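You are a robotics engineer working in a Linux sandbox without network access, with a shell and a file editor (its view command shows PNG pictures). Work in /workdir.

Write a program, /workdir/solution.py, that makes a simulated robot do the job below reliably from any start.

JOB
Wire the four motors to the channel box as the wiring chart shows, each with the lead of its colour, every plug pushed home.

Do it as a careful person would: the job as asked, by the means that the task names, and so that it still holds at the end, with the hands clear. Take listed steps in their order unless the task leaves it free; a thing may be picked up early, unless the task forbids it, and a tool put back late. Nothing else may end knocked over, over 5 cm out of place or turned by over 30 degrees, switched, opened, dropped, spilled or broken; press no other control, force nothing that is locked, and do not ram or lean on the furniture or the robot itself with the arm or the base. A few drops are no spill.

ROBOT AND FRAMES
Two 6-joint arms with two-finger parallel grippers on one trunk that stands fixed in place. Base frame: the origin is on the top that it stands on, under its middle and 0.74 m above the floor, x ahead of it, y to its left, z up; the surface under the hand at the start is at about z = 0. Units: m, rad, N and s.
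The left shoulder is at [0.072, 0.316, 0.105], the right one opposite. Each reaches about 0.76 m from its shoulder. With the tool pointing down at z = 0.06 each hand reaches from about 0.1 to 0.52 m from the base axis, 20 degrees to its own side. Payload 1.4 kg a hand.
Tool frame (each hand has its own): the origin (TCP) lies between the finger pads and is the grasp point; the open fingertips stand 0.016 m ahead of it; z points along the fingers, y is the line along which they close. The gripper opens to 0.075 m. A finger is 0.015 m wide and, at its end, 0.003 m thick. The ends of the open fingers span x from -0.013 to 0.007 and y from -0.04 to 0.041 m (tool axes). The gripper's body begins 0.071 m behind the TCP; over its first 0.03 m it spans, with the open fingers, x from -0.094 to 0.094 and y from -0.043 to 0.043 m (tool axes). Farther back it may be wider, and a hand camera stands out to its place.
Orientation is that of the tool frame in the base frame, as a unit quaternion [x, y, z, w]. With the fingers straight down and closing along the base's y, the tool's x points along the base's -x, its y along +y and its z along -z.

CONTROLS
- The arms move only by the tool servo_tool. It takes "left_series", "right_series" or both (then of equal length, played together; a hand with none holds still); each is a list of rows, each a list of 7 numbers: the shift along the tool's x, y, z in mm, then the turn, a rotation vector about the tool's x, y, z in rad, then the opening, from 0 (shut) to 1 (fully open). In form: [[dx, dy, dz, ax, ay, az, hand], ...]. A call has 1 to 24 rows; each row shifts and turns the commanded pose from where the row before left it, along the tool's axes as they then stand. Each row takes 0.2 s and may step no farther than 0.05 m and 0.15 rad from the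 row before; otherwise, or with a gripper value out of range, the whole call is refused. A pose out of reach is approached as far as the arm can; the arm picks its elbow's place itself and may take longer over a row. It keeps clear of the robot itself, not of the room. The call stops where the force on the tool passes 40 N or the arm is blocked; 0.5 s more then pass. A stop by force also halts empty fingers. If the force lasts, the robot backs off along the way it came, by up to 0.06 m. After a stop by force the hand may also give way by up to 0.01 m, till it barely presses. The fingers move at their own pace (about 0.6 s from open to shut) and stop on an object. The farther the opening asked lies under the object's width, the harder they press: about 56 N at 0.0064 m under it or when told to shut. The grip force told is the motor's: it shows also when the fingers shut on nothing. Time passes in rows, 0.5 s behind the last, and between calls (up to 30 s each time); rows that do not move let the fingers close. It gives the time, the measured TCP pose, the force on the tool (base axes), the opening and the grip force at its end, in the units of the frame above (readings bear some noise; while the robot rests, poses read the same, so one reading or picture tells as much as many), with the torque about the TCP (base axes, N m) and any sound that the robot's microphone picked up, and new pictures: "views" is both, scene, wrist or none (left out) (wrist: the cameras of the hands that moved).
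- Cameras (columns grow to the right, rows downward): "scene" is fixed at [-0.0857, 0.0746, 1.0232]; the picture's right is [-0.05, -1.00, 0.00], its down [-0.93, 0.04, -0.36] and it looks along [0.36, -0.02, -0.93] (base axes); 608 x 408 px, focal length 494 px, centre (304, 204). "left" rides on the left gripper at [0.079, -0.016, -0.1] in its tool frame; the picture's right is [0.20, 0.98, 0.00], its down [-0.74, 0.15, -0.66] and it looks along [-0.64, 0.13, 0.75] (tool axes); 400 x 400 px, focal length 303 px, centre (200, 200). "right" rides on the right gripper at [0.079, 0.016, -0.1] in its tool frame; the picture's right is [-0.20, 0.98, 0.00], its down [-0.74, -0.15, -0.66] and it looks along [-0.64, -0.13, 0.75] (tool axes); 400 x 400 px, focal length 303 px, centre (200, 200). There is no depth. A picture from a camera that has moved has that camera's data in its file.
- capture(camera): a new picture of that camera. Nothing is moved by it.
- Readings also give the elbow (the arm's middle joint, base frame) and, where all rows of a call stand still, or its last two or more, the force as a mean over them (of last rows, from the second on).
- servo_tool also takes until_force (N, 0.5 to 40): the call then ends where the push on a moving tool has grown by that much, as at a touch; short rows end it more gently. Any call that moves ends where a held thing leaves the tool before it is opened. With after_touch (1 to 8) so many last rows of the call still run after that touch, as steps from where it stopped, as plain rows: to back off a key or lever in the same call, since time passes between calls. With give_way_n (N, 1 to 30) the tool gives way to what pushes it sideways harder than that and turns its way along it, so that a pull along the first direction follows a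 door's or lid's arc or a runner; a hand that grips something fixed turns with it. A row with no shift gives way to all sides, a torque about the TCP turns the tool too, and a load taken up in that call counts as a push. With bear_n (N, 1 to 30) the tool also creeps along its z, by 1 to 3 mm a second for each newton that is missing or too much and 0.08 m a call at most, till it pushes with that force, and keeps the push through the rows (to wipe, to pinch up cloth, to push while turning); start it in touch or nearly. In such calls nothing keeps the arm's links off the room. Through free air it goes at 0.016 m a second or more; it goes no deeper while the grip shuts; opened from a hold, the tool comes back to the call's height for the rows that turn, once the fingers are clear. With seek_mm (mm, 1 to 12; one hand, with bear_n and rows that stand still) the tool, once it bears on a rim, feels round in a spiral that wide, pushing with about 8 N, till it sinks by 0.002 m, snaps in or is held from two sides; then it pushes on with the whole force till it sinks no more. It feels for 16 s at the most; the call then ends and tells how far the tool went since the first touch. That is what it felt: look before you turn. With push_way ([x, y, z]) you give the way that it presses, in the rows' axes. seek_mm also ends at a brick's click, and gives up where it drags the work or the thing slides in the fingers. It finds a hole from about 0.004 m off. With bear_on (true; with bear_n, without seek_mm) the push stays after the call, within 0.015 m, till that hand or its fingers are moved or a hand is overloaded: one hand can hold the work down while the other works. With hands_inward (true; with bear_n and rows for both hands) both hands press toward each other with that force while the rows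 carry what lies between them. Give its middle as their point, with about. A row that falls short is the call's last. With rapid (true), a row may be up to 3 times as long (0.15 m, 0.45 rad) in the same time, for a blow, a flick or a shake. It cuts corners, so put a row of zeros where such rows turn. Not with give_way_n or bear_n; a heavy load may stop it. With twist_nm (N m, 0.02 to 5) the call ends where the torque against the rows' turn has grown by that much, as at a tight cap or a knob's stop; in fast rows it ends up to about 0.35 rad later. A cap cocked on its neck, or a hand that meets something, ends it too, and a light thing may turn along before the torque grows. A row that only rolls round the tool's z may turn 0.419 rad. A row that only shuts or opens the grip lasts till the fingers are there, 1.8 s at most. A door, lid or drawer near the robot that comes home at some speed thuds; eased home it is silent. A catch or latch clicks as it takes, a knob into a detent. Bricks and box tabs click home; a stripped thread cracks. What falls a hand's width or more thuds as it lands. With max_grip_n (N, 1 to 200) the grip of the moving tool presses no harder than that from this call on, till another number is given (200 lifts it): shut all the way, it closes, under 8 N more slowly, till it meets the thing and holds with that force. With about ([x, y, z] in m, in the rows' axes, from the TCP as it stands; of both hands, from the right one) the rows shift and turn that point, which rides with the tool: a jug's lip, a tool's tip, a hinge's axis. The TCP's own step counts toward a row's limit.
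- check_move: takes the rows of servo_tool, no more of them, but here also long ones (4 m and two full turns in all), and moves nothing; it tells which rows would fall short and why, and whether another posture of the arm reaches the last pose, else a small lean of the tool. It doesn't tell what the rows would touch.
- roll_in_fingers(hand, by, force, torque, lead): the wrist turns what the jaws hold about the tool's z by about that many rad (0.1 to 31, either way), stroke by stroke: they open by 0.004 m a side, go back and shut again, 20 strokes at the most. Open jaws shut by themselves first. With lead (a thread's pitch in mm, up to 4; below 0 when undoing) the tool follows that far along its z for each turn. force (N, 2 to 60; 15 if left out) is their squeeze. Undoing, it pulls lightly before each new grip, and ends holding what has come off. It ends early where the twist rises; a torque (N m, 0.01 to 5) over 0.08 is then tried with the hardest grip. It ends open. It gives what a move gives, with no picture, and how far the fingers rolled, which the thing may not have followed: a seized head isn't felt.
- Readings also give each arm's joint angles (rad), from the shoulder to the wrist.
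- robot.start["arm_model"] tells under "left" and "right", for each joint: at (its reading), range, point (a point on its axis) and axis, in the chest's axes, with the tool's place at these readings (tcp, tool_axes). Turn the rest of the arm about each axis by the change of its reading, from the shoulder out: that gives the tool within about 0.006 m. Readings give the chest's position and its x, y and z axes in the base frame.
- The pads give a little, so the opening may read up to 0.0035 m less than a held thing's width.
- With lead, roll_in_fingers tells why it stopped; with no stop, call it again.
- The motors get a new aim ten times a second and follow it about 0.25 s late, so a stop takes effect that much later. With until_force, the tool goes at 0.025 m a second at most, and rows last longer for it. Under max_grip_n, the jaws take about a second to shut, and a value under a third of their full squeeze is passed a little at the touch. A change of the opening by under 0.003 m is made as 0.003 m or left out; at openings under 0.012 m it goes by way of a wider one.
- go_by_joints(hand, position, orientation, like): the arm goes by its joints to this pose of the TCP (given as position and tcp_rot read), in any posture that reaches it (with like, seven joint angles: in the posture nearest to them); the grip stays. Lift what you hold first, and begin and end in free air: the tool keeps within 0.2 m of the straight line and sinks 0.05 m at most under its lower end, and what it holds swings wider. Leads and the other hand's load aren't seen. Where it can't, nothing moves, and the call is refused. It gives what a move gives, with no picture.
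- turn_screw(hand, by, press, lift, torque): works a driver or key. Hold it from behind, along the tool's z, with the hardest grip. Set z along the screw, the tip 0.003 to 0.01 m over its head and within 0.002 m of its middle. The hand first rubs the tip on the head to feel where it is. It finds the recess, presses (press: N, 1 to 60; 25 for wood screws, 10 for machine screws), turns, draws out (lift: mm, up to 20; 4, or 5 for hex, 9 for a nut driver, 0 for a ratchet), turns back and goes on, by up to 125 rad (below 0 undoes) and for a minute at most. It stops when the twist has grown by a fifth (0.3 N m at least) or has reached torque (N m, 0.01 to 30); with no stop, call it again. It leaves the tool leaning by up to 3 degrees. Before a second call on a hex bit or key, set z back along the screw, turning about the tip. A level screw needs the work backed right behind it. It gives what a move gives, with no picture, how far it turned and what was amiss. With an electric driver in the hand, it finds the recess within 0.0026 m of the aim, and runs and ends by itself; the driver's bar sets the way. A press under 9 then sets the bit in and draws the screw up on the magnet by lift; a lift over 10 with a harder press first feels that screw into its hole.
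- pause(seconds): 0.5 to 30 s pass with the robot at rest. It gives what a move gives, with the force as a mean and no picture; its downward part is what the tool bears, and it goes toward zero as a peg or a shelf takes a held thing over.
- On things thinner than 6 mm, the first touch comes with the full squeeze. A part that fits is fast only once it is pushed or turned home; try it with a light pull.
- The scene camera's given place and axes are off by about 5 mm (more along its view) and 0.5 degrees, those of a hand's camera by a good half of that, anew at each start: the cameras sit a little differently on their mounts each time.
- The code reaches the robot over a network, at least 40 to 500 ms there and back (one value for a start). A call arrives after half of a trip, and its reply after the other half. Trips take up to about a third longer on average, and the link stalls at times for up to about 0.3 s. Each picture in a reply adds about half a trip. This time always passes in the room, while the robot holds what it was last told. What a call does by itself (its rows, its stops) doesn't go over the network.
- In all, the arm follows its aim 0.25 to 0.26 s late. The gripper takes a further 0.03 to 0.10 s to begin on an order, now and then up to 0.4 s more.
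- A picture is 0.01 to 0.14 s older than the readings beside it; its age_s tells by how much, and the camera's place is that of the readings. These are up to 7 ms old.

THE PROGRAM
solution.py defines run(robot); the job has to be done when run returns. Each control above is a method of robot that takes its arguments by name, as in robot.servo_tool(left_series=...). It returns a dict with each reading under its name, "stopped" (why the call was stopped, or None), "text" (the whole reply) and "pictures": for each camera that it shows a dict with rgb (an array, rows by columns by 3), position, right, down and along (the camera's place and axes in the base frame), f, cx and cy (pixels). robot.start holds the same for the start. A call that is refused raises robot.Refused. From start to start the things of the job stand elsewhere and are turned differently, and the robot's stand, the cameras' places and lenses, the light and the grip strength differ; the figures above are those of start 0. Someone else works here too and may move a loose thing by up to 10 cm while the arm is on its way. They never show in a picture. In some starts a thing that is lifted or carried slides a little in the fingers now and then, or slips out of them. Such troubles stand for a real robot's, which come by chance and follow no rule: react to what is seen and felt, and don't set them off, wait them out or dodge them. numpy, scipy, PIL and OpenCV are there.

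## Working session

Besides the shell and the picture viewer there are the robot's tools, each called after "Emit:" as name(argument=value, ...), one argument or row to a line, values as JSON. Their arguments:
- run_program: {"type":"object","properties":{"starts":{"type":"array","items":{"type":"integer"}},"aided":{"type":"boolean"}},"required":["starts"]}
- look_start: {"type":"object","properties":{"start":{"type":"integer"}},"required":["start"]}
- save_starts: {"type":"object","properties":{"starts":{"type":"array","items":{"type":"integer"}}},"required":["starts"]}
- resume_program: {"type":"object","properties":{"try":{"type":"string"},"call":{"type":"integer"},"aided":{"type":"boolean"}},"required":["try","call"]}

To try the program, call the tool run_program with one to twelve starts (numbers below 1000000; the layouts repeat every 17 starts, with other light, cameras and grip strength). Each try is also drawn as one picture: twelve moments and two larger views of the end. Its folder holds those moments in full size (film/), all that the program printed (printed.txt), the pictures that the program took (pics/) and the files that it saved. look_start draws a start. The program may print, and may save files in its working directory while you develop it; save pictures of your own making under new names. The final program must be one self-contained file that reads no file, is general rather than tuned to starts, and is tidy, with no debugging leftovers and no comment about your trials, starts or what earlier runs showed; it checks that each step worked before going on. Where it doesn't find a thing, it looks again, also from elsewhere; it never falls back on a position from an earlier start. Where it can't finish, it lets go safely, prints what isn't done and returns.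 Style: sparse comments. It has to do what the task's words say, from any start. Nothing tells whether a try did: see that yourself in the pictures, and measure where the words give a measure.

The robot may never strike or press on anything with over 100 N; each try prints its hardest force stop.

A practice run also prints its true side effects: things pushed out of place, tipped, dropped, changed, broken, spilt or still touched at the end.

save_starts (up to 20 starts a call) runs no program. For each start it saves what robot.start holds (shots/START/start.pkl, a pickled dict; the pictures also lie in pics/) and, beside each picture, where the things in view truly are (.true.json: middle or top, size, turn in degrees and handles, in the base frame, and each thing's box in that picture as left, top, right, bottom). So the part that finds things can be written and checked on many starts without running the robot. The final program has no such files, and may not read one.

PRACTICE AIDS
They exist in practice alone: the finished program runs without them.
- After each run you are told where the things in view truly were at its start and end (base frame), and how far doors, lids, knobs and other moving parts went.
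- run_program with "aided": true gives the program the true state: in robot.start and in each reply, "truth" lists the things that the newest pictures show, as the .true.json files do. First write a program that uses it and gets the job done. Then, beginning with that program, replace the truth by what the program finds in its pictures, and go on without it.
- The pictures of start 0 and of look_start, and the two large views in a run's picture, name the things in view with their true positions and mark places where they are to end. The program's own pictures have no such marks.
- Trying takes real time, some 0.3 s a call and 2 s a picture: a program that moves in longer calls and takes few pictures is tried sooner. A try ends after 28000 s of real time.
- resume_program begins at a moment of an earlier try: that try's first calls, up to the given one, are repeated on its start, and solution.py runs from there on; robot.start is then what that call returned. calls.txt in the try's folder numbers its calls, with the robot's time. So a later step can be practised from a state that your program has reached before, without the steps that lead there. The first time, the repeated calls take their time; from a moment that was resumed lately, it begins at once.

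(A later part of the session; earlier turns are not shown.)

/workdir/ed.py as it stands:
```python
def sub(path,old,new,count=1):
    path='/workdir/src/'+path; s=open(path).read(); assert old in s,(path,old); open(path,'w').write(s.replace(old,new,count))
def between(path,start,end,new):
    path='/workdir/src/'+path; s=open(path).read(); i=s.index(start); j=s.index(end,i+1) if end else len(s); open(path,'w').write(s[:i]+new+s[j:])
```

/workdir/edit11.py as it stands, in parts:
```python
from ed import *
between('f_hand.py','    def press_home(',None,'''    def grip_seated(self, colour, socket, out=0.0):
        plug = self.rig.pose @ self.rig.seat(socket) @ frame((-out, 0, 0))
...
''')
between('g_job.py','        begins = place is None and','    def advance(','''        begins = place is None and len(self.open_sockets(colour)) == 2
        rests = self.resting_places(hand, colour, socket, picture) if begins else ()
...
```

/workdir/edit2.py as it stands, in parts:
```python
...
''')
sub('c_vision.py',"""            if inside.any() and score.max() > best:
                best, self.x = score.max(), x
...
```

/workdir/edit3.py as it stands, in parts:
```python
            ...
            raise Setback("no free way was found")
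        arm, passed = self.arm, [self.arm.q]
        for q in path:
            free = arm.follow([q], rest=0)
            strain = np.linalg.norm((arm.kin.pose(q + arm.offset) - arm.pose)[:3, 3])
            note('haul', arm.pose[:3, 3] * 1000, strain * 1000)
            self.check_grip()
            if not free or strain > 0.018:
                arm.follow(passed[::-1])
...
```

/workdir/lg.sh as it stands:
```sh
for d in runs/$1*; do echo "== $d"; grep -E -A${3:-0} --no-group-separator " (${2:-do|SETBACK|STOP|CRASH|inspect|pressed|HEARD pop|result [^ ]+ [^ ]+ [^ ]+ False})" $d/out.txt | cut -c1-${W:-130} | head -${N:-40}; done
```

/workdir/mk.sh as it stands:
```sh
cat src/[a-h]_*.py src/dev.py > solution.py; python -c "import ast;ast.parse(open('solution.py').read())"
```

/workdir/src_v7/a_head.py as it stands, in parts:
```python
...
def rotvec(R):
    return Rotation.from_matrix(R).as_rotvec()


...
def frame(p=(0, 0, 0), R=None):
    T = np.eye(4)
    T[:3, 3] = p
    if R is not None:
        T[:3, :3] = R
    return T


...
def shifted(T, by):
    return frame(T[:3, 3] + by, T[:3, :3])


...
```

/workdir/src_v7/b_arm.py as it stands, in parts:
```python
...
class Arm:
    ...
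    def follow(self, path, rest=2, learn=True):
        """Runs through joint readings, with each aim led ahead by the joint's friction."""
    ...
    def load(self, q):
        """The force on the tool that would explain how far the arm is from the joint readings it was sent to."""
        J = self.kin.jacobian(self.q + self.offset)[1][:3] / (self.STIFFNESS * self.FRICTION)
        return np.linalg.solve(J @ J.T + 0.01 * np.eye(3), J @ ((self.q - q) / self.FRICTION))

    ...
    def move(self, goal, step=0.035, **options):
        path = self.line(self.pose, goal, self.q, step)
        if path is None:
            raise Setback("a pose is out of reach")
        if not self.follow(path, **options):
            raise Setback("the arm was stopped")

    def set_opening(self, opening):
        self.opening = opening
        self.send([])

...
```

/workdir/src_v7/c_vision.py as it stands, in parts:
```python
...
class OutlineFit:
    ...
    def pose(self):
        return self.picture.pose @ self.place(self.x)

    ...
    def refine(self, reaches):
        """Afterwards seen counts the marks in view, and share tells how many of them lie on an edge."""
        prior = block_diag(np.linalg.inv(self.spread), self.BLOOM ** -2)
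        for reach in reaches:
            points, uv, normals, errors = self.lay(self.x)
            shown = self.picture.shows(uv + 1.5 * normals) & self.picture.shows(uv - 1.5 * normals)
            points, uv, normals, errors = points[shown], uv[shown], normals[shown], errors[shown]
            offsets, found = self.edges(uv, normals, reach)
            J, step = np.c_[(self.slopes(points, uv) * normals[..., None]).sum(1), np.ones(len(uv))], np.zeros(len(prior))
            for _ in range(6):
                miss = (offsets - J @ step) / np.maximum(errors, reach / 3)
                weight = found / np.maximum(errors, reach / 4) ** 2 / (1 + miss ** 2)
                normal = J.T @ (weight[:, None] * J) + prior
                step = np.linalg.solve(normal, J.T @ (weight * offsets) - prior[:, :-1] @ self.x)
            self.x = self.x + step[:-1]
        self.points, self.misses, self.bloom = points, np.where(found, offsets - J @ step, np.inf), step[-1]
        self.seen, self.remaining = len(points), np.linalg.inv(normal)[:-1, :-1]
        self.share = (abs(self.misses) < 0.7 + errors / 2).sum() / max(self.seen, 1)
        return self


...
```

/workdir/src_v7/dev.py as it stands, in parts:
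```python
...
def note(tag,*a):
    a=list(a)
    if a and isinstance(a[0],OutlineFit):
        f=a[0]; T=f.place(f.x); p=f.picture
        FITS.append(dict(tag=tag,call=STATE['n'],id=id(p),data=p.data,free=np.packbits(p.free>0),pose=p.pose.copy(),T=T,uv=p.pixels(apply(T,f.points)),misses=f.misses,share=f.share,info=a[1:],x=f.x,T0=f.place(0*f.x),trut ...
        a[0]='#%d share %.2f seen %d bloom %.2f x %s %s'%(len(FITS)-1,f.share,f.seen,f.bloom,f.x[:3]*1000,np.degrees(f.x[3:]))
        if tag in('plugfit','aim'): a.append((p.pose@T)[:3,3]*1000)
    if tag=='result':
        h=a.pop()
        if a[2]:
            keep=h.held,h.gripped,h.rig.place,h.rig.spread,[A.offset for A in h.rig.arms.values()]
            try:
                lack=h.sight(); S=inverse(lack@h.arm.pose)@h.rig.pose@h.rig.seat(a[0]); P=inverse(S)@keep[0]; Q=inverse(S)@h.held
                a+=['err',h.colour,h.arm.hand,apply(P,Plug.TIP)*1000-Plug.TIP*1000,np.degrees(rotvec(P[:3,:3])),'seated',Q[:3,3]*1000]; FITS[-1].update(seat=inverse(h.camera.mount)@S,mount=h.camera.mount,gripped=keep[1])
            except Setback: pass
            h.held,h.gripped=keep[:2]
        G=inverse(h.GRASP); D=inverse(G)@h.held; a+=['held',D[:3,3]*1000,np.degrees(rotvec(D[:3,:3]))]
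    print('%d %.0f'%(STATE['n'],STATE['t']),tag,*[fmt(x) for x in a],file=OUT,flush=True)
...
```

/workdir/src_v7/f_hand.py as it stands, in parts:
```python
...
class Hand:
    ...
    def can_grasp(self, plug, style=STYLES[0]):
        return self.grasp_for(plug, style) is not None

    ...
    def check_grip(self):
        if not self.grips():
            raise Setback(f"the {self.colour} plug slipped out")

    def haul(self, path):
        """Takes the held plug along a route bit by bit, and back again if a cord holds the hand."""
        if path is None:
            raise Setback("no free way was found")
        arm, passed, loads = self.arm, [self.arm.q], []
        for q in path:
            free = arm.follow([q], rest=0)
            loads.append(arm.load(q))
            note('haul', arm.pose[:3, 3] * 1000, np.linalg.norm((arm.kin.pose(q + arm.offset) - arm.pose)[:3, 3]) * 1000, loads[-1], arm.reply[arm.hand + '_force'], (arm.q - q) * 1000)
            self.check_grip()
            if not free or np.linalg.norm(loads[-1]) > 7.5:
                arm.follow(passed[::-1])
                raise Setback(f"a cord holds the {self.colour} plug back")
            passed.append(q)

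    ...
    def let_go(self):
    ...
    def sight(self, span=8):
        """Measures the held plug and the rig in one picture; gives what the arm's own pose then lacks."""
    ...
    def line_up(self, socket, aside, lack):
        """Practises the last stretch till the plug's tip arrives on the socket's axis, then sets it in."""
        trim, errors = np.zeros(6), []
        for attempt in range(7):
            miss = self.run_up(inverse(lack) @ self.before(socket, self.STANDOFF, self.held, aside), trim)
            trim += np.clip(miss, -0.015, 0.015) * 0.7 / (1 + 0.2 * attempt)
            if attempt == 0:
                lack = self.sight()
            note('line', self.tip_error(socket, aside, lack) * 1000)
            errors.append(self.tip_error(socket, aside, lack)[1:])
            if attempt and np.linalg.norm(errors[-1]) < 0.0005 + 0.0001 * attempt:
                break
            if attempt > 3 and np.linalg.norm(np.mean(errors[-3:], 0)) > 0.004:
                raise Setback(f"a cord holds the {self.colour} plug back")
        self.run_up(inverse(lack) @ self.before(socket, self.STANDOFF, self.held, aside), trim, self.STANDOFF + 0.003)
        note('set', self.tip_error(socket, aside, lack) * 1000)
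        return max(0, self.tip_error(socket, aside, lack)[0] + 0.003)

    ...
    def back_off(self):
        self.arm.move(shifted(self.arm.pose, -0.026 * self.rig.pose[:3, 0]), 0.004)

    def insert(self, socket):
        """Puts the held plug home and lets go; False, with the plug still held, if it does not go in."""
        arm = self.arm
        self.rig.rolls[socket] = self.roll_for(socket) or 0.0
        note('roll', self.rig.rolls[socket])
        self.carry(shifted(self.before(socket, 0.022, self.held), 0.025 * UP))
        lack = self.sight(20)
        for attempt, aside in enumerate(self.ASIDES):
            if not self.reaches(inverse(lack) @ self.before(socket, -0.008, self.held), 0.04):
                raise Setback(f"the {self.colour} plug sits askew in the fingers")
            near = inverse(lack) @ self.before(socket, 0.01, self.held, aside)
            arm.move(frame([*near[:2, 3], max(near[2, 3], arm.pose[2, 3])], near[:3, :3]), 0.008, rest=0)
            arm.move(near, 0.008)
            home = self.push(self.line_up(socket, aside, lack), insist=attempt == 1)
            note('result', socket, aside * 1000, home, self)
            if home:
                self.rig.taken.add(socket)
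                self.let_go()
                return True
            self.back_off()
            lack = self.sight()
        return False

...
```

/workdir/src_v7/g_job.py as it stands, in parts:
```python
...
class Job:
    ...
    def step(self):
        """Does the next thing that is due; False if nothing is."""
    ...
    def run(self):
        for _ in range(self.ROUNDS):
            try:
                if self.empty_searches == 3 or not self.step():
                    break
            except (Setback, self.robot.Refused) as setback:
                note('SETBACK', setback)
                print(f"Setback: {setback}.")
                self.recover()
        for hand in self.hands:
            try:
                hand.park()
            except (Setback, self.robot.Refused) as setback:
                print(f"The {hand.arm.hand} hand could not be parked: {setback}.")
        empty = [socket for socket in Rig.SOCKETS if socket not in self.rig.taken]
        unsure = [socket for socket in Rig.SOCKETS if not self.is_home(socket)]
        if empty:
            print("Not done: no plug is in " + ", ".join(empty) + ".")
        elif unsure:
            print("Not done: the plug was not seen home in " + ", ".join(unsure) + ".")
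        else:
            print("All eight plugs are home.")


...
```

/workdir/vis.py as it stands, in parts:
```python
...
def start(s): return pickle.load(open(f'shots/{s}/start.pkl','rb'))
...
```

```bash
cd /workdir; cat > edit12.py <<'EOF'
from ed import *
sub('c_vision.py','self.points, self.misses, self.bloom = points, np.where(found, offsets - J @ step, np.inf), step[-1]','self.points, self.misses = points, np.where(found, offsets - J @ step, np.inf)')
sub('dev.py','f.bloom','0')
between('f_hand.py','        arm, passed, loads = self.arm','                arm.follow(passed[::-1])','''        arm, passed = self.arm, [self.arm.q]
        for q in path:
            free = arm.follow([q], rest=0)
            note('haul', arm.pose[:3, 3] * 1000, arm.load(q))
            self.check_grip()
            if not free or np.linalg.norm(arm.load(q)) > 7.5:
''')
between('f_hand.py','            home = self.push(self.line_up','            lack = self.sight()\n        return False','''            lead = self.line_up(socket, aside, lack)
            self.rig.taken.add(socket)
            if self.push(lead, insist=attempt == 1):
                note('result', socket, aside * 1000, True, self)
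                self.let_go()
                return True
            note('result', socket, aside * 1000, False, self)
            self.back_off()
            self.check_grip()
            self.rig.taken.remove(socket)
''')
sub('dev.py','''        if a[2]:
''','''        if a[2] and False:
''')
sub('g_job.py','''            except (Setback, self.robot.Refused) as setback:
                note('SETBACK', setback)
''','''            except Exception as setback:
                note('SETBACK', setback, '' if isinstance(setback, Setback) else 'CRASH ' + traceback.format_exc())
''')
EOF
python edit12.py
cat > faults.py <<'EOF'

_run3=run
def run(robot):
    rng=np.random.default_rng(int(abs(robot.start['left_position'][0])*1e5+abs(robot.start['right_force'][1])*100+robot.start['pictures']['scene']['rgb'][::7,::7].sum()%1000))
    left={'drop':2,'slide':2,'rig':1,'lead':1,'hang':1}
    def due(kind,p):
        if left[kind] and rng.random()<p: left[kind]-=1; return True
    _haul=Hand.haul
    def haul(self,path):
        if path and due('drop',0.15):
            k=rng.integers(1,len(path)+1); _haul(self,path[:k]); note('FAULT drop',self.colour,self.arm.pose[:3,3]*1000)
            self.arm.set_opening(0.4); self.arm.set_opening(0.0); self.check_grip()
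        if path and due('slide',0.15):
            d=frame((rng.uniform(-0.004,0.004),0,rng.uniform(-0.0015,0.0015)),rot([0,rng.uniform(-0.14,0.14),0])); note('FAULT slide',d[:3,3]*1000,np.degrees(rotvec(d[:3,:3])))
            self.held=self.gripped=self.gripped@d
        _haul(self,path)
    Hand.haul=haul
    _pick=Hand.pick
    def pick(self,colour,plug,style):
        if due('lead',0.2):
            d=np.r_[rng.uniform(-0.03,0.0),rng.uniform(-0.08,0.08),0]
            if self.can_grasp(shifted(plug,d),style): plug=shifted(plug,d); note('FAULT lead',d*1000)
        _pick(self,colour,plug,style)
        if due('rig',0.2):
            d=np.array([rng.uniform(-0.04,0.015),rng.uniform(-0.08,0.08),rng.uniform(-0.05,0.05)]); self.rig.place=self.rig.place+d; note('FAULT rig',d*1000)
    Hand.pick=pick
    _push=Hand.push
    def push(self,lead=0.0,insist=False,sense=1):
        if lead and due('hang',0.15):
            self.PUSHES=(4,7,10); r=_push(self,lead,insist,sense); del self.PUSHES; note('FAULT hang',self.colour)
            self.arm.set_opening(0.4); self.arm.move(shifted(self.arm.pose,0.03*UP),0.01); self.arm.set_opening(0.0); return r
        return _push(self,lead,insist,sense)
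    Hand.push=push
    _run3(robot)
EOF
sh mk.sh; cat faults.py >> solution.py; python -c "import ast;ast.parse(open('solution.py').read())"; sed -n '/def insert/,/def grip_seated/p' src/f_hand.py
```

```text
    def insert(self, socket):
        """Puts the held plug home and lets go; False, with the plug still held, if it does not go in."""
        arm = self.arm
        self.rig.rolls[socket] = self.roll_for(socket) or 0.0
        note('roll', self.rig.rolls[socket])
        self.carry(shifted(self.before(socket, 0.022, self.held), 0.025 * UP))
        lack = self.sight(20)
        for attempt, aside in enumerate(self.ASIDES):
            if not self.reaches(inverse(lack) @ self.before(socket, -0.008, self.held), 0.04):
                raise Setback(f"the {self.colour} plug sits askew in the fingers")
            near = inverse(lack) @ self.before(socket, 0.01, self.held, aside)
            arm.move(frame([*near[:2, 3], max(near[2, 3], arm.pose[2, 3])], near[:3, :3]), 0.008, rest=0)
            arm.move(near, 0.008)
            lead = self.line_up(socket, aside, lack)
            self.rig.taken.add(socket)
            if self.push(lead, insist=attempt == 1):
                note('result', socket, aside * 1000, True, self)
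                self.let_go()
                return True
            note('result', socket, aside * 1000, False, self)
            self.back_off()
            self.check_grip()
            self.rig.taken.remove(socket)
            lack = self.sight()
        return False

    def grip_seated(self, colour, socket, out=0.0):
```

Emit:
run_program(
  starts=[77,78,81,83,84,85,86,87,88,89],
  aided=true,
)

```text
start 77: the program ran to its end; ended at 883 s after 590 calls; force stops 0; side effects: none; picture: runs/040_start77/film.png
truly, at the start (base frame, m): blue lead middle [0.219, 0.201, 0.009]; blue plug middle [0.202, 0.31, 0.006], turned 21.0 degrees; blue plug middle [0.242, 0.31, 0.006], turned 13.0 degrees; red lead middle [0.275, -0.139, 0.01]; red plug middle [0.259, -0.03, 0.006], turned 20.0 degrees; red plug middle [0.299, -0.03, 0.006], turned 8.0 degrees; green lead middle [0.253, 0.192, 0.004]; green plug middle [0.291, 0.296, 0.006], turned -59.0 degrees; green plug middle [0.326, 0.277, 0.006], turned -23.0 degrees; black lead middle [0.132, -0.113, 0.01]; black plug middle [0.181, -0.015, 0.006], turned -15.0 degrees; black plug middle [0.214, -0.038, 0.006], turned -28.0 degrees; teal club t-shirt middle [0.319, -0.531, 0.032], its own corners (two of the hem, then the upper outer ends) [[0.315, -0.452, 0.001], [0.323, -0.524, 0.001], [0.221, -0.58, 0.001], [0.396, -0.476, 0.001]], the middle of its top edge [0.297, -0.615, 0.005], 20% lying open; motor test rig middle [0.441, 0.038, 0.045], turned -90.0 degrees; wiring chart middle [0.605, -0.021, 0.133], turned -90.0 degrees
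truly, at the end (base frame, m): blue lead middle [0.353, 0.152, 0.023]; blue plug middle [0.385, 0.097, 0.028], turned -90.0 degrees; blue plug middle [0.384, 0.167, 0.028], turned -90.0 degrees; red lead middle [0.303, -0.048, 0.018]; red plug middle [0.386, -0.167, 0.028], turned -90.0 degrees; red plug middle [0.385, 0.057, 0.028], turned 91.0 degrees; green lead middle [0.292, 0.134, 0.023]; green plug middle [0.385, 0.018, 0.028], turned 83.0 degrees; green plug middle [0.384, 0.242, 0.028], turned -135.0 degrees; black lead middle [0.279, -0.059, 0.015]; black plug middle [0.385, -0.023, 0.028], turned -90.0 degrees; black plug middle [0.386, -0.093, 0.028], turned 58.0 degrees; teal club t-shirt middle [0.319, -0.531, 0.032], its own corners (two of the hem, then the upper outer ends) [[0.315, -0.452, 0.001], [0.323, -0.524, 0.001], [0.221, -0.58, 0.001], [0.396, -0.476, 0.001]], the middle of its top edge [0.297, -0.615, 0.005], 20% lying open; motor test rig middle [0.441, 0.038, 0.045], turned -90.0 degrees; wiring chart middle [0.605, -0.021, 0.133], turned -90.0 degrees
Setback: the rig is not where it was.
All eight plugs are home.

start 78: the program ran to its end; ended at 2210 s after 1108 calls; force stops 0; side effects: none; picture: runs/040_start78/film.png
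truly, at the start (base frame, m): blue lead middle [0.225, 0.346, 0.01]; red lead middle [0.273, 0.012, 0.01]; red plug middle [0.259, 0.12, 0.006], turned 19.0 degrees; red plug middle [0.299, 0.12, 0.006], turned 9.0 degrees; green lead middle [0.308, 0.296, 0.01]; green plug middle [0.296, 0.405, 0.006], turned 18.0 degrees; green plug middle [0.336, 0.403, 0.006], turned 5.0 degrees; black lead middle [0.269, -0.068, 0.01]; black plug middle [0.238, 0.038, 0.006], turned 29.0 degrees; black plug middle [0.278, 0.043, 0.006], turned 0.0 degrees; motor test rig middle [0.439, 0.174, 0.045], turned -91.0 degrees; teal club t-shirt middle [0.319, -0.381, 0.032], its own corners (two of the hem, then the upper outer ends) [[0.315, -0.302, 0.001], [0.323, -0.374, 0.001], [0.221, -0.43, 0.001], [0.396, -0.326, 0.001]], the middle of its top edge [0.297, -0.465, 0.005], 20% lying open; wiring chart middle [0.608, 0.184, 0.133], turned -87.0 degrees
truly, at the end (base frame, m): blue lead middle [0.28, 0.269, 0.025]; blue plug middle [0.386, 0.235, 0.028], turned 77.0 degrees; blue plug middle [0.386, 0.305, 0.028], turned 90.0 degrees; red lead middle [0.294, 0.087, 0.012]; red plug middle [0.385, 0.195, 0.028], turned -90.0 degrees; red plug middle [0.382, -0.03, 0.028], turned -13.0 degrees; green lead middle [0.346, 0.271, 0.019]; green plug middle [0.385, 0.155, 0.028], turned -91.0 degrees; green plug middle [0.387, 0.38, 0.028], turned -91.0 degrees; black lead middle [0.277, 0.08, 0.012]; black plug middle [0.384, 0.115, 0.028], turned -91.0 degrees; black plug middle [0.383, 0.045, 0.028], turned -25.0 degrees; teal club t-shirt middle [0.319, -0.381, 0.032], its own corners (two of the hem, then the upper outer ends) [[0.315, -0.302, 0.001], [0.323, -0.374,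 0.001], [0.221, -0.43, 0.001], [0.396, -0.326, 0.001]], the middle of its top edge [0.297, -0.465, 0.005], 20% lying open; motor test rig middle [0.441, 0.174, 0.045], turned -91.0 degrees; wiring chart middle [0.608, 0.184, 0.133], turned -87.0 degrees
Setback: the fingers did not close on the red plug.
Setback: the rig is not where it was.
Setback: the green plug is not where it was.
Setback: the blue plug is not where it was.
Setback: a cord holds the black plug back.
Setback: the red plug slipped out.
Setback: the black plug slipped out.
Setback: the fingers did not close on the red plug.
Setback: the red plug slipped out.
All eight plugs are home.

start 81: the program ran to its end; ended at 3255 s after 1948 calls; force stops 0; side effects: none; picture: runs/040_start81/film.png
truly, at the start (base frame, m): blue lead middle [0.209, 0.293, 0.01]; blue plug middle [0.235, 0.401, 0.006], turned 7.0 degrees; red lead middle [0.275, -0.039, 0.01]; red plug middle [0.259, 0.07, 0.006], turned 20.0 degrees; red plug middle [0.299, 0.07, 0.006], turned 8.0 degrees; green lead middle [0.292, 0.286, 0.01]; green plug middle [0.266, 0.392, 0.006], turned 25.0 degrees; green plug middle [0.306, 0.396, 0.006], turned 13.0 degrees; black lead middle [0.182, -0.07, 0.01]; black plug middle [0.183, 0.04, 0.006], turned 11.0 degrees; black plug middle [0.223, 0.034, 0.006], turned -1.0 degrees; teal club t-shirt middle [0.319, -0.431, 0.032], its own corners (two of the hem, then the upper outer ends) [[0.315, -0.352, 0.001], [0.323, -0.424, 0.001], [0.221, -0.48, 0.001], [0.396, -0.376, 0.001]], the middle of its top edge [0.297, -0.515, 0.005], 20% lying open; motor test rig middle [0.445, 0.1, 0.045], turned -90.0 degrees; wiring chart middle [0.607, 0.119, 0.133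], turned -90.0 degrees
truly, at the end (base frame, m): blue lead middle [0.288, 0.189, 0.017]; blue plug middle [0.391, 0.23, 0.028], turned -90.0 degrees; blue plug middle [0.39, 0.16, 0.028], turned 82.0 degrees; red lead middle [0.298, 0.008, 0.015]; red plug middle [0.39, 0.12, 0.029], turned 168.0 degrees; red plug middle [0.39, -0.105, 0.028], turned 72.0 degrees; green lead middle [0.302, 0.173, 0.024]; green plug middle [0.39, 0.08, 0.028], turned -89.0 degrees; green plug middle [0.39, 0.304, 0.028], turned -93.0 degrees; black lead middle [0.289, 0.004, 0.022]; black plug middle [0.39, 0.04, 0.028], turned -90.0 degrees; black plug middle [0.39, -0.03, 0.028], turned 90.0 degrees; teal club t-shirt middle [0.319, -0.431, 0.032], its own corners (two of the hem, then the upper outer ends) [[0.315, -0.352, 0.001], [0.323, -0.424, 0.001], [0.221, -0.48, 0.001], [0.396, -0.376, 0.001]], the middle of its top edge [0.297, -0.515, 0.005], 20% lying open; motor test rig middle [0.446, 0.1, 0.045], turned -90.0 degrees
Setback: the red plug slipped out.
Setback: the black plug is not where it was.
Setback: the rig is not where it was.
Setback: the green plug slipped out.
Setback: the red plug is not where it was.
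Setback: the fingers could not be set around the blue plug.
Setback: the fingers could not be set around the blue plug.
Setback: the fingers did not keep hold of the cord.
Setback: the fingers did not keep hold of the cord.
Setback: no loose plug was found within reach.
Setback: a cord holds the red plug back.
Setback: the fingers could not be set around the red plug.
Setback: the red plug did not go home in socket 2.
Setback: the fingers could not be set around the red plug.
Setback: the fingers could not be set around the red plug.
Setback: the fingers could not be set around the red plug.
All eight plugs are home.

start 83: the program ran to its end; ended at 1662 s after 984 calls; force stops 0; side effects: none; picture: runs/040_start83/film.png
truly, at the start (base frame, m): blue lead middle [0.167, 0.251, 0.01]; blue plug middle [0.191, 0.36, 0.006], turned 8.0 degrees; red lead middle [0.225, -0.089, 0.01]; red plug middle [0.209, 0.02, 0.006], turned 20.0 degrees; red plug middle [0.249, 0.02, 0.006], turned 8.0 degrees; green lead middle [0.26, 0.214, 0.01]; green plug middle [0.239, 0.321, 0.006], turned 23.0 degrees; green plug middle [0.279, 0.323, 0.006], turned 10.0 degrees; black lead middle [0.15, -0.103, 0.01]; black plug middle [0.139, 0.006, 0.006], turned 18.0 degrees; black plug middle [0.179, 0.004, 0.006], turned 5.0 degrees; motor test rig middle [0.386, 0.064, 0.045], turned -89.0 degrees; teal club t-shirt middle [0.269, -0.481, 0.032], its own corners (two of the hem, then the upper outer ends) [[0.265, -0.402, 0.001], [0.273, -0.474, 0.001], [0.171, -0.53, 0.001], [0.346, -0.426, 0.001]], the middle of its top edge [0.247, -0.565, 0.005], 20% lying open; wiring chart middle [0.557, 0.027, 0.133], turned -92.0 degrees
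truly, at the end (base frame, m): blue lead middle [0.277, 0.146, 0.023]; blue plug middle [0.332, 0.193, 0.028], turned 91.0 degrees; blue plug middle [0.333, 0.123, 0.028], turned 150.0 degrees; red lead middle [0.243, -0.031, 0.019]; red plug middle [0.338, -0.142, 0.028], turned 90.0 degrees; red plug middle [0.334, 0.083, 0.028], turned -173.0 degrees; green lead middle [0.239, 0.154, 0.015]; green plug middle [0.331, 0.267, 0.028], turned -88.0 degrees; green plug middle [0.335, 0.043, 0.028], turned 2.0 degrees; black lead middle [0.23, -0.018, 0.019]; black plug middle [0.335, 0.003, 0.028], turned -89.0 degrees; black plug middle [0.336, -0.068, 0.028], turned -177.0 degrees; teal club t-shirt middle [0.269, -0.481, 0.032], its own corners (two of the hem, then the upper outer ends) [[0.265, -0.402, 0.001], [0.273, -0.474, 0.001], [0.171, -0.53, 0.001], [0.346, -0.426, 0.001]], the middle of its top edge [0.247, -0.565, 0.005], 20% lying open; motor test rig middle [0.39, 0.063, 0.045], turned -89.0 degrees; wiring chart middle [0.557, 0.027, 0.133], turned -92.0 degrees
Setback: the red plug slipped out.
Setback: the rig is not where it was.
Setback: the black plug slipped out.
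Setback: the black plug slipped out.
Setback: the red plug is not where it was.
Setback: the plug in socket RIGHT did not come out.
All eight plugs are home.

start 84: the program ran to its end; ended at 1328 s after 846 calls; force stops 0; side effects: none; picture: runs/040_start84/film.png
truly, at the start (base frame, m): blue lead middle [0.217, 0.351, 0.01]; blue plug middle [0.202, 0.46, 0.006], turned 20.0 degrees; blue plug middle [0.241, 0.46, 0.006], turned 8.0 degrees; red lead middle [0.275, 0.011, 0.01]; red plug middle [0.259, 0.12, 0.006], turned 20.0 degrees; red plug middle [0.299, 0.12, 0.006], turned 8.0 degrees; green lead middle [0.33, 0.33, 0.01]; green plug middle [0.3, 0.435, 0.006], turned 28.0 degrees; green plug middle [0.34, 0.441, 0.006], turned 16.0 degrees; black lead middle [0.155, 0.004, 0.01]; black plug middle [0.182, 0.11, 0.006], turned -2.0 degrees; black plug middle [0.219, 0.095, 0.006], turned -15.0 degrees; teal club t-shirt middle [0.319, -0.381, 0.032], its own corners (two of the hem, then the upper outer ends) [[0.315, -0.302, 0.001], [0.323, -0.374, 0.001], [0.221, -0.43, 0.001], [0.396, -0.326, 0.001]], the middle of its top edge [0.297, -0.465, 0.005], 20% lying open; motor test rig middle [0.435, 0.146, 0.045], turned -90.0 degrees
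truly, at the end (base frame, m): blue lead middle [0.276, 0.255, 0.012]; blue plug middle [0.382, 0.276, 0.028], turned -91.0 degrees; blue plug middle [0.381, 0.207, 0.028], turned 35.0 degrees; red lead middle [0.283, 0.027, 0.012]; red plug middle [0.366, 0.164, 0.006], turned -35.0 degrees; red plug middle [0.378, -0.059, 0.028], turned 36.0 degrees; green lead middle [0.313, 0.22, 0.022]; green plug middle [0.382, 0.351, 0.028], turned 90.0 degrees; green plug middle [0.38, 0.126, 0.028], turned 90.0 degrees; black lead middle [0.272, 0.052, 0.014]; black plug middle [0.38, 0.086, 0.028], turned -90.0 degrees; black plug middle [0.379, 0.016, 0.028], turned 34.0 degrees; teal club t-shirt middle [0.319, -0.381, 0.032], its own corners (two of the hem, then the upper outer ends) [[0.315, -0.302, 0.001], [0.323, -0.374, 0.001], [0.221, -0.43, 0.001], [0.396, -0.326, 0.001]], the middle of its top edge [0.297, -0.465, 0.005], 20% lying open; motor test rig middle [0.436, 0.146, 0.045], turned -91.0 degrees
Setback: the red plug slipped out.
Setback: the green plug slipped out.
Setback: the green plug slipped out.
Setback: the rig is not where it was.
Setback: no loose plug was found within reach.
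Setback: no loose plug was found within reach.
Setback: no loose plug was found within reach.
Not done: no plug is in 2.

start 85: the program ran to its end; ended at 2126 s after 1033 calls; force stops 1, the hardest at 40 N; side effects: none; picture: runs/040_start85/film.png
truly, at the start (base frame, m): blue lead middle [0.21, 0.286, 0.01]; blue plug middle [0.198, 0.395, 0.006], turned 18.0 degrees; blue plug middle [0.238, 0.394, 0.006], turned 6.0 degrees; red lead middle [0.278, -0.017, 0.006]; red plug middle [0.26, 0.091, 0.006], turned 23.0 degrees; red plug middle [0.3, 0.091, 0.006], turned 6.0 degrees; green lead middle [0.315, 0.312, 0.01]; green plug middle [0.275, 0.413, 0.006], turned 34.0 degrees; green plug middle [0.314, 0.423, 0.006], turned 21.0 degrees; black lead middle [0.267, -0.091, 0.009]; black plug middle [0.239, 0.016, 0.006], turned 26.0 degrees; black plug middle [0.279, 0.018, 0.006], turned 12.0 degrees; teal club t-shirt middle [0.319, -0.431, 0.032], its own corners (two of the hem, then the upper outer ends) [[0.315, -0.352, 0.001], [0.323, -0.424, 0.001], [0.221, -0.48, 0.001], [0.396, -0.376, 0.001]], the middle of its top edge [0.297, -0.515, 0.005], 20% lying open; motor test rig middle [0.441, 0.091, 0.045], turned -91.0 degrees; wiring chart middle [0.601, 0.108, 0.133], turned -90.0 degrees
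truly, at the end (base frame, m): blue lead middle [0.285, 0.203, 0.027]; blue plug middle [0.387, 0.152, 0.028], turned -91.0 degrees; blue plug middle [0.383, 0.222, 0.028], turned -146.0 degrees; red lead middle [0.282, -0.036, 0.008]; red plug middle [0.378, 0.072, 0.006], turned -63.0 degrees; red plug middle [0.381, -0.113, 0.028], turned 2.0 degrees; green lead middle [0.312, 0.181, 0.024]; green plug middle [0.39, 0.297, 0.028], turned 89.0 degrees; green plug middle [0.383, 0.072, 0.027], turned -48.0 degrees; black lead middle [0.277, -0.002, 0.023]; black plug middle [0.383, -0.038, 0.028], turned 68.0 degrees; black plug middle [0.384, 0.032, 0.028], turned 89.0 degrees; teal club t-shirt middle [0.319, -0.431, 0.032], its own corners (two of the hem, then the upper outer ends) [[0.315, -0.352, 0.001], [0.323, -0.424, 0.001], [0.221, -0.48, 0.001], [0.396, -0.376, 0.001]], the middle of its top edge [0.297, -0.515, 0.005], 20% lying open; motor test rig middle [0.441, 0.091, 0.045], turned -91.0 degrees
Setback: the green plug is not where it was.
Setback: the rig is not where it was.
Setback: the blue plug slipped out.
Setback: the red plug is not where it was.
Setback: a cord holds the black plug back.
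Setback: the fingers could not be set around the red plug.
Setback: the blue plug slipped out.
Setback: no loose plug was found within reach.
Setback: no loose plug was found within reach.
Setback: no loose plug was found within reach.
Not done: no plug is in 2.

start 86: the program ran to its end; ended at 1488 s after 951 calls; force stops 0; side effects: none; picture: runs/040_start86/film.png
truly, at the start (base frame, m): blue lead middle [0.217, 0.251, 0.01]; blue plug middle [0.201, 0.36, 0.006], turned 20.0 degrees; blue plug middle [0.241, 0.36, 0.006], turned 8.0 degrees; red lead middle [0.289, -0.161, 0.01]; red plug middle [0.256, -0.057, 0.006], turned 29.0 degrees; red plug middle [0.296, -0.05, 0.006], turned 17.0 degrees; green lead middle [0.282, 0.194, 0.01]; green plug middle [0.269, 0.303, 0.006], turned 19.0 degrees; green plug middle [0.309, 0.302, 0.006], turned 6.0 degrees; black lead middle [0.181, -0.068, 0.01]; black plug middle [0.188, 0.041, 0.006], turned 8.0 degrees; black plug middle [0.227, 0.033, 0.006], turned -4.0 degrees; teal club t-shirt middle [0.319, -0.481, 0.032], its own corners (two of the hem, then the upper outer ends) [[0.315, -0.402, 0.001], [0.323, -0.474, 0.001], [0.221, -0.53, 0.001], [0.396, -0.426, 0.001]], the middle of its top edge [0.297, -0.565, 0.005], 20% lying open; motor test rig middle [0.445, 0.05, 0.045], turned -90.0 degrees; wiring chart middle [0.603, 0.094, 0.133], turned -90.0 degrees
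truly, at the end (base frame, m): blue lead middle [0.283, 0.147, 0.014]; blue plug middle [0.39, 0.18, 0.028], turned -90.0 degrees; blue plug middle [0.39, 0.11, 0.028], turned 69.0 degrees; red lead middle [0.297, -0.041, 0.013]; red plug middle [0.39, 0.07, 0.028], turned -90.0 degrees; red plug middle [0.39, -0.155, 0.028], turned 84.0 degrees; green lead middle [0.296, 0.141, 0.019]; green plug middle [0.39, 0.255, 0.028], turned -90.0 degrees; green plug middle [0.39, 0.03, 0.028], turned 90.0 degrees; black lead middle [0.235, -0.069, 0.015]; black plug middle [0.172, 0.062, 0.006], turned 17.0 degrees; black plug middle [0.39, -0.08, 0.028], turned 90.0 degrees; teal club t-shirt middle [0.319, -0.481, 0.032], its own corners (two of the hem, then the upper outer ends) [[0.315, -0.402, 0.001], [0.323, -0.474, 0.001], [0.221, -0.53, 0.001], [0.396, -0.426, 0.001]], the middle of its top edge [0.297, -0.565, 0.005], 20% lying open; motor test rig middle [0.446, 0.05, 0.045], turned -90.0 degrees
Setback: the black plug slipped out.
Setback: the rig is not where it was.
Setback: the black plug sits askew in the fingers.
Setback: the green plug slipped out.
Setback: no loose plug was found within reach.
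Setback: no loose plug was found within reach.
Setback: no loose plug was found within reach.
Not done: no plug is in 4.

start 87: the program ran to its end; ended at 1294 s after 719 calls; force stops 0; side effects: none; picture: runs/040_start87/film.png
truly, at the start (base frame, m): blue lead middle [0.205, 0.268, 0.01]; blue plug middle [0.196, 0.378, 0.006], turned 17.0 degrees; blue plug middle [0.236, 0.375, 0.006], turned 4.0 degrees; red lead middle [0.275, -0.039, 0.01]; red plug middle [0.259, 0.07, 0.006], turned 20.0 degrees; red plug middle [0.299, 0.07, 0.006], turned 8.0 degrees; green lead middle [0.313, 0.263, 0.01]; green plug middle [0.287, 0.369, 0.006], turned 25.0 degrees; green plug middle [0.327, 0.373, 0.006], turned 13.0 degrees; black lead middle [0.226, -0.112, 0.01]; black plug middle [0.194, -0.007, 0.006], turned 29.0 degrees; black plug middle [0.233, -0.001, 0.006], turned 16.0 degrees; teal club t-shirt middle [0.319, -0.431, 0.032], its own corners (two of the hem, then the upper outer ends) [[0.315, -0.352, 0.001], [0.323, -0.424, 0.001], [0.221, -0.48, 0.001], [0.396, -0.376, 0.001]], the middle of its top edge [0.297, -0.515, 0.005], 20% lying open; motor test rig middle [0.437, 0.104, 0.045], turned -91.0 degrees; wiring chart middle [0.606, 0.058, 0.133], turned -89.0 degrees
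truly, at the end (base frame, m): blue lead middle [0.277, 0.204, 0.014]; blue plug middle [0.385, 0.236, 0.028], turned -91.0 degrees; blue plug middle [0.384, 0.165, 0.028], turned 13.0 degrees; red lead middle [0.284, 0.011, 0.012]; red plug middle [0.377, 0.124, 0.026], turned -87.0 degrees; red plug middle [0.378, -0.099, 0.028], turned 82.0 degrees; green lead middle [0.374, 0.249, 0.014]; green plug middle [0.493, 0.36, 0.006], turned -89.0 degrees; green plug middle [0.379, 0.087, 0.028], turned 50.0 degrees; black lead middle [0.274, 0.01, 0.026]; black plug middle [0.38, -0.024, 0.028], turned 89.0 degrees; black plug middle [0.381, 0.045, 0.028], turned 89.0 degrees; teal club t-shirt middle [0.319, -0.431, 0.032], its own corners (two of the hem, then the upper outer ends) [[0.315, -0.352, 0.001], [0.323, -0.424, 0.001], [0.221, -0.48, 0.001], [0.396, -0.376, 0.001]], the middle of its top edge [0.297, -0.515, 0.005], 20% lying open; motor test rig middle [0.438, 0.104, 0.045], turned -91.0 degrees; wiring chart middle [0.606, 0.058, 0.133], turned -89.0 degrees
Setback: the red plug slipped out.
Setback: the black plug slipped out.
Setback: the rig is not where it was.
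Setback: no loose plug was found within reach.
Setback: no loose plug was found within reach.
Setback: no loose plug was found within reach.
Not done: no plug is in FAN.

start 88: the program ran to its end; ended at 1217 s after 776 calls; force stops 0; side effects: none; picture: runs/040_start88/film.png
truly, at the start (base frame, m): blue lead middle [0.217, 0.401, 0.01]; blue plug middle [0.202, 0.51, 0.006], turned 20.0 degrees; blue plug middle [0.241, 0.51, 0.006], turned 8.0 degrees; red lead middle [0.275, 0.061, 0.01]; red plug middle [0.259, 0.17, 0.006], turned 20.0 degrees; red plug middle [0.299, 0.17, 0.006], turned 8.0 degrees; green lead middle [0.318, 0.347, 0.01]; green plug middle [0.294, 0.453, 0.006], turned 25.0 degrees; green plug middle [0.333, 0.457, 0.006], turned 13.0 degrees; black lead middle [0.196, -0.028, 0.01]; black plug middle [0.18, 0.08, 0.006], turned 20.0 degrees; black plug middle [0.22, 0.08, 0.006], turned 8.0 degrees; teal club t-shirt middle [0.319, -0.331, 0.032], its own corners (two of the hem, then the upper outer ends) [[0.315, -0.252, 0.001], [0.323, -0.324, 0.001], [0.221, -0.38, 0.001], [0.396, -0.276, 0.001]], the middle of its top edge [0.297, -0.415, 0.005], 20% lying open; motor test rig middle [0.445, 0.2, 0.045], turned -90.0 degrees; wiring chart middle [0.6, 0.2, 0.133], turned -90.0 degrees
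truly, at the end (base frame, m): blue lead middle [0.283, 0.295, 0.015]; blue plug middle [0.39, 0.33, 0.028], turned -90.0 degrees; blue plug middle [0.39, 0.26, 0.028], turned -30.0 degrees; red lead middle [0.298, 0.105, 0.017]; red plug middle [0.39, 0.22, 0.028], turned 130.0 degrees; red plug middle [0.391, -0.005, 0.028], turned -85.0 degrees; green lead middle [0.297, 0.291, 0.015]; green plug middle [0.39, 0.18, 0.028], turned -9.0 degrees; black lead middle [0.283, 0.102, 0.02]; black plug middle [0.39, 0.14, 0.028], turned 89.0 degrees; black plug middle [0.39, 0.07, 0.028], turned -3.0 degrees; teal club t-shirt middle [0.319, -0.331, 0.032], its own corners (two of the hem, then the upper outer ends) [[0.315, -0.252, 0.001], [0.323, -0.324, 0.001], [0.221, -0.38, 0.001], [0.396, -0.276, 0.001]], the middle of its top edge [0.297, -0.415, 0.005], 20% lying open; motor test rig middle [0.446, 0.2, 0.045], turned -90.0 degrees; wiring chart middle [0.6, 0.2, 0.133], turned -90.0 degrees
Setback: the red plug is not where it was.
Setback: the rig is not where it was.
Setback: the red plug slipped out.
All eight plugs are home.

start 89: the program ran to its end; ended at 1769 s after 991 calls; force stops 0; side effects: none; picture: runs/040_start89/film.png
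truly, at the start (base frame, m): blue lead middle [0.217, 0.401, 0.01]; red lead middle [0.32, 0.003, 0.006]; red plug middle [0.248, 0.086, 0.008], turned 34.0 degrees; red plug middle [0.279, 0.105, 0.006], turned -21.0 degrees; green lead middle [0.294, 0.376, 0.01]; green plug middle [0.283, 0.485, 0.006], turned 17.0 degrees; green plug middle [0.323, 0.483, 0.006], turned 5.0 degrees; black lead middle [0.285, 0.076, 0.005]; black plug middle [0.245, 0.179, 0.006], turned -76.0 degrees; black plug middle [0.284, 0.187, 0.006], turned -9.0 degrees; teal club t-shirt middle [0.319, -0.331, 0.032], its own corners (two of the hem, then the upper outer ends) [[0.315, -0.252, 0.001], [0.323, -0.324, 0.001], [0.221, -0.38, 0.001], [0.396, -0.276, 0.001]], the middle of its top edge [0.297, -0.415, 0.005], 20% lying open; motor test rig middle [0.445, 0.2, 0.045], turned -90.0 degrees; wiring chart middle [0.6, 0.2, 0.133], turned -90.0 degrees
truly, at the end (base frame, m): blue lead middle [0.292, 0.285, 0.03]; blue plug middle [0.396, 0.258, 0.028], turned -88.0 degrees; blue plug middle [0.394, 0.328, 0.028], turned -117.0 degrees; red lead middle [0.308, 0.105, 0.017]; red plug middle [0.397, 0.218, 0.028], turned -87.0 degrees; red plug middle [0.405, -0.007, 0.028], turned -89.0 degrees; green lead middle [0.303, 0.286, 0.018]; green plug middle [0.392, 0.403, 0.028], turned 19.0 degrees; green plug middle [0.399, 0.178, 0.028], turned -56.0 degrees; black lead middle [0.295, 0.108, 0.013]; black plug middle [0.4, 0.138, 0.028], turned 85.0 degrees; black plug middle [0.402, 0.068, 0.028], turned 43.0 degrees; teal club t-shirt middle [0.319, -0.331, 0.032], its own corners (two of the hem, then the upper outer ends) [[0.315, -0.252, 0.001], [0.323, -0.324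, 0.001], [0.221, -0.38, 0.001], [0.396, -0.276, 0.001]], the middle of its top edge [0.297, -0.415, 0.005], 20% lying open; motor test rig middle [0.454, 0.2, 0.045], turned -88.0 degrees; wiring chart middle [0.6, 0.2, 0.133], turned -90.0 degrees
Setback: the rig is not where it was.
Setback: the green plug is not where it was.
Setback: the blue plug slipped out.
Setback: the red plug slipped out.
Setback: the red plug slipped out.
Setback: the plug in socket WINCH did not come out.
All eight plugs are home.
```

```bash
cd /workdir; sh mk.sh; W=120 N=60 sh lg.sh "040_start8[4-7]" "do|SETBACK|STOP|CRASH|inspect|pressed|FAULT|HEARD pop"
```

```text
== runs/040_start84
24 52 do red WINCH right [297.5 120.7] 88.2 0.09147
38 75 FAULT slide [1.6 0.0 -1.1] [0.0 2.3 0.0]
97 148 do red 2 right [232.7 141.1] 95.61 0.328
142 211 FAULT hang red
146 219 SETBACK the red plug slipped out 
150 227 do black RIGHT right [215.9 97.6] 67.43 0.2116
229 339 do black 4 right [149.0 67.4] 104.1 0.4348
296 438 do green 3 left [330.8 445.6] 97.48 0.0571
298 445 FAULT lead [-18.5 -7.7 0.0]
349 505 FAULT drop green [323.4 119.5 136.0]
351 508 SETBACK the green plug slipped out 
355 516 do blue 1 left [233.6 460.7] 90.01 0.3529
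440 640 do green 3 left [233.9 353.9] 66.73 0.8775
522 752 do green FAN left [257.3 344.9] 88.83 0.1878
535 772 FAULT drop green [260.2 333.5 53.3]
537 775 SETBACK the green plug slipped out 
552 806 do blue LEFT left [268.7 467.0] 88.59 1.618
612 897 do green FAN left [234.5 287.4] 136.9 1.747 1 to [286.7 377.3] 103
624 919 FAULT rig [-28.9 1.7 -32.0]
645 950 do green FAN left [287.7 376.9] 104.5 0.07728
677 989 SETBACK the rig is not where it was 
694 1016 do green FAN left [280.9 357.0] 46.13 0.1065
747 1100 inspect {'2'} {}
777 1171 SETBACK no loose plug was found within reach 
811 1248 SETBACK no loose plug was found within reach 
845 1325 SETBACK no loose plug was found within reach 
== runs/040_start85
24 58 do red WINCH right [292.4 97.3] 89.84 0.0967
115 231 do green 3 left [301.2 430.9] 105.1 0.888
194 356 do green FAN left [256.7 328.3] 84.31 0.132
194 356 FAULT lead [-22.4 45.1 0.0]
196 362 SETBACK the green plug is not where it was 
215 427 do blue 1 left [224.0 400.8] 88.67 1.164
229 457 FAULT rig [-8.3 15.2 -5.1]
274 515 SETBACK the rig is not where it was 
277 520 FAULT drop blue [291.7 173.9 69.5]
304 608 do blue 1 left [316.6 256.3] -51.28 1.072
363 698 FAULT drop blue [359.5 193.5 198.3]
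365 701 SETBACK the blue plug slipped out 
386 771 do blue 1 left [265.8 426.3] 96.44 1.124
481 954 do red 2 left [219.2 20.8] -128.8 0.9529
485 968 SETBACK the red plug is not where it was 
505 1037 do black RIGHT right [243.5 109.4] 133.8 1.222
525 1074 STOP stopped in row 1 (right hand): the force on the tool passed its limit at 40 N (the readings are from after
543 1103 SETBACK a cord holds the black plug back 
575 1185 do red 2 left [367.6 74.8] 38.65 0.69
616 1256 SETBACK the fingers could not be set around the red plug 
635 1319 do black RIGHT right [182.6 19.7] 168 1.27
735 1499 do green FAN left [203.2 178.1] 124.7 1.396 3 to [319.4 328.0] 77.31
771 1570 do green FAN left [325.8 315.8] 88.68 0.06295
830 1677 do blue LEFT left [245.3 429.3] 63.32 0.1464
870 1747 FAULT hang blue
874 1755 SETBACK the blue plug slipped out 
893 1811 do black 4 right [139.0 19.5] 99.17 1.804
968 1959 SETBACK no loose plug was found within reach 
1000 2041 SETBACK no loose plug was found within reach 
1032 2122 SETBACK no loose plug was found within reach 
== runs/040_start86
24 49 do red WINCH right [301.0 -55.1] 97.62 0.1067
108 156 do red 2 right [292.8 0.4] 66.17 0.1992
154 221 do black RIGHT right [233.4 30.0] 76.43 0.1758
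204 277 FAULT drop black [293.4 -106.3 145.8]
206 279 SETBACK the black plug slipped out 
210 286 do black RIGHT right [188.6 52.3] 92.31 0.2265
212 291 FAULT lead [-11.3 10.5 0.0]
224 308 FAULT rig [2.3 64.7 -12.8]
224 308 FAULT slide [-2.6 0.0 -0.1] [0.0 -6.5 0.0]
268 351 SETBACK the rig is not where it was 
287 382 do black RIGHT right [329.8 -20.2] 4.628 0.1997
368 478 SETBACK the black plug sits askew in the fingers 
381 496 do black RIGHT right [178.1 92.9] 110 0.3079
471 643 do green 3 left [324.8 297.3] 84.56 0.9205
508 690 FAULT drop green [342.6 273.0 343.9]
509 691 STOP ["left hand out of reach, approached as far as the arm can: row 1 (row 1: the arm can't take that pose from
510 692 SETBACK the green plug slipped out 
532 756 do blue 1 left [257.5 356.5] 87.15 1.161
546 781 FAULT slide [3.5 0.0 0.2] [0.0 -1.9 0.0]
632 918 do blue LEFT left [305.3 364.6] 99.13 1.617
699 1033 do green 3 left [299.1 304.4] 91.73 1.971
803 1163 do green FAN left [312.0 285.2] 64.69 0.1088
878 1306 SETBACK no loose plug was found within reach 
914 1395 SETBACK no loose plug was found within reach 
950 1486 SETBACK no loose plug was found within reach 
== runs/040_start87
24 56 do red WINCH right [296.6 66.0] 86.03 0.0934
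38 83 FAULT slide [-1.3 0.0 0.0] [0.0 -7.1 0.0]
69 121 FAULT slide [-0.595 0.000 0.111] [0.0 3.5 0.0]
99 167 do red 2 left [254.2 82.0] 64.63 0.1358
134 227 FAULT hang red
138 235 SETBACK the red plug slipped out 
143 247 do black RIGHT right [182.4 1.5] 88.78 0.21
219 361 do black 4 right [138.0 32.9] 94.64 0.3713
239 395 FAULT drop black [137.4 25.4 51.1]
241 398 SETBACK the black plug slipped out 
253 433 do black 4 right [128.3 45.3] 109 0.3088
253 433 FAULT lead [-19.7 7.8 0.0]
331 561 do green 3 left [330.7 367.0] 92.46 0.07445
410 682 do green FAN left [270.6 295.4] 78.32 0.1309
421 703 FAULT rig [3.3 62.7 23.0]
453 751 SETBACK the rig is not where it was 
475 808 do blue 1 left [239.5 377.4] 83.93 1.164
573 968 do blue LEFT left [256.8 392.6] 79.82 1.648
649 1117 SETBACK no loose plug was found within reach 
684 1205 SETBACK no loose plug was found within reach 
718 1291 SETBACK no loose plug was found within reach 
```

```bash
cd /workdir; cat film.py | head -30; for s in 84 85 86 87; do ls runs/040_start$s/film | tail -3 | tr '\n' ' '; done; echo; awk '$1>840 && $1<880' runs/040_start86/out.txt | grep -v " rig " | cut -c1-170
```

```text
import cv2,numpy as np,glob,sys
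# film.py run:frames ...
ims=[]
for a in sys.argv[1:]:
    run,fr=a.split(':'); fs=sorted(glob.glob(glob.glob('runs/%s*'%run)[0]+'/film/*.png'))
    for k in fr.split(','):
        i=cv2.imread(fs[int(k)]); h,w=i.shape[:2]
        i=cv2.resize(i[int(h*.12):int(h*.88),int(w*.25):int(w*.82)],(520,434),interpolation=cv2.INTER_CUBIC)
        cv2.putText(i,run+' '+fs[int(k)].split('/')[-1][:-4],(5,20),0,0.6,(0,255,255),2); ims.append(i)
while len(ims)%3: ims.append(ims[0]*0)
cv2.imwrite('v/a.png',np.vstack([np.hstack(ims[i:i+3]) for i in range(0,len(ims),3)]))
09_958s.png 10_1173s.png 11_1328s.png 09_1475s.png 10_1814s.png 11_2126s.png 09_1057s.png 10_1309s.png 11_1488s.png 09_939s.png 10_1120s.png 11_1294s.png 
841 1214 push 13 6.353 [-0.3 0.9]
842 1215 push 15 8.044 [-0.5 1.2]
843 1216 HEARD snap
843 1216 push 17 12.42 [-0.8 1.2]
844 1218 result FAN [0.000 0.000] True held [-1.2 -0.2 -0.5] [-0.091 -0.015 0.222]
849 1228 plugfit #215 share 1.00 seen 23 bloom 0.00 x [ 2.3 -2.   0.8] [-5.1  0.4 -3.8] black [182.4 60.8 6.6]
849 1228 plugfit #216 share 1.00 seen 13 bloom 0.00 x [ 2.4 -0.6  0.8] [-5.9  3.7  4.5] black [105.1 215.5 6.6]
849 1228 plugfit #217 share 1.00 seen 25 bloom 0.00 x [-0.9 -1.  -0.4] [-5.4  0.2 -2.7] black [182.2 62.6 5.4]
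849 1228 plugfit #218 share 0.62 seen 40 bloom 0.00 x [-2.6  3.7  0.9] [-1.4 -2.1  5.7] black [408.7 -133.4 6.7]
859 1252 plugfit #223 share 0.79 seen 19 bloom 0.00 x [-1.9 -3.1 -0.9] [ 5.4 -1.1 12.8] black [111.1 374.9 3.5]
865 1266 plugfit #226 share 0.62 seen 39 bloom 0.00 x [-3.1  3.3  0.6] [-5.4 -1.7  4.3] black [401.4 -144.2 6.4]
865 1266 plugfit #227 share 0.72 seen 25 bloom 0.00 x [ 4.4 -2.9  3.6] [-5.8  4.5 -4.2] black [406.5 -70.0 7.5]
865 1266 plugfit #228 share 0.79 seen 56 bloom 0.00 x [ 1.  -2.  -1.1] [ 2.7 -2.3 -3.6] black [190.2 18.2 5.9]
867 1271 plugfit #230 share 0.85 seen 26 bloom 0.00 x [-7.2 -0.3  0.3] [-3.3  1.2 -4.1] black [401.1 -154.8 6.1]
867 1271 plugfit #231 share 0.73 seen 51 bloom 0.00 x [-6.2  4.6 -1.8] [-21.1   0.8   5.2] black [312.9 -395.4 1.9]
869 1276 plugfit #233 share 0.54 seen 35 bloom 0.00 x [-4.4 -1.7  1.8] [3.3 1.6 0.7] black [352.0 -404.3 7.6]
872 1284 plugfit #235 share 0.77 seen 31 bloom 0.00 x [1.3 2.1 1.5] [  0.2   2.1 -26.1] black [410.4 190.3 7.3]
872 1284 plugfit #236 share 0.70 seen 37 bloom 0.00 x [ 6.3 -1.3  0.7] [ 1.9  0.4 -6.9] black [415.7 264.1 6.5]
875 1292 plugfit #238 share 0.77 seen 35 bloom 0.00 x [ 9.  -0.2  1.3] [ -0.3  -0.3 -10.3] black [189.3 13.7 6.9]
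875 1292 plugfit #239 share 0.81 seen 31 bloom 0.00 x [4.9 3.  0.6] [ 0.4 -0.   0.3] black [413.3 186.2 6.4]
875 1292 plugfit #240 share 0.96 seen 48 bloom 0.00 x [ 1.1  0.4 -0.6] [-3.6 -1.   2.7] black [182.3 58.2 5.2]
875 1292 plugfit #241 share 0.96 seen 48 bloom 0.00 x [ 0.2  0.3 -0.5] [-3.5 -1.   3. ] black [182.2 58.3 5.3]
875 1292 plugfit #242 share 0.83 seen 23 bloom 0.00 x [ 5.2  0.1 -0.5] [ 9.2 -1.3 12.4] black [188.6 19.7 5.4]
875 1292 plugfit #243 share 1.00 seen 7 bloom 0.00 x [ 0.1 -0.3  4.2] [-7.1 -0.3  0.5] black [410.9 81.0 9.3]
875 1292 plugfit #244 share 0.73 seen 37 bloom 0.00 x [-0.2  3.   1.3] [-1.5 -0.2  5.3] black [410.9 117.3 7.1]
875 1292 plugfit #245 share 0.73 seen 26 bloom 0.00 x [ 2.7 -2.4  0.9] [ 0.8  3.6 11.5] black [410.4 118.1 6.7]
878 1306 SETBACK no loose plug was found within reach 
```

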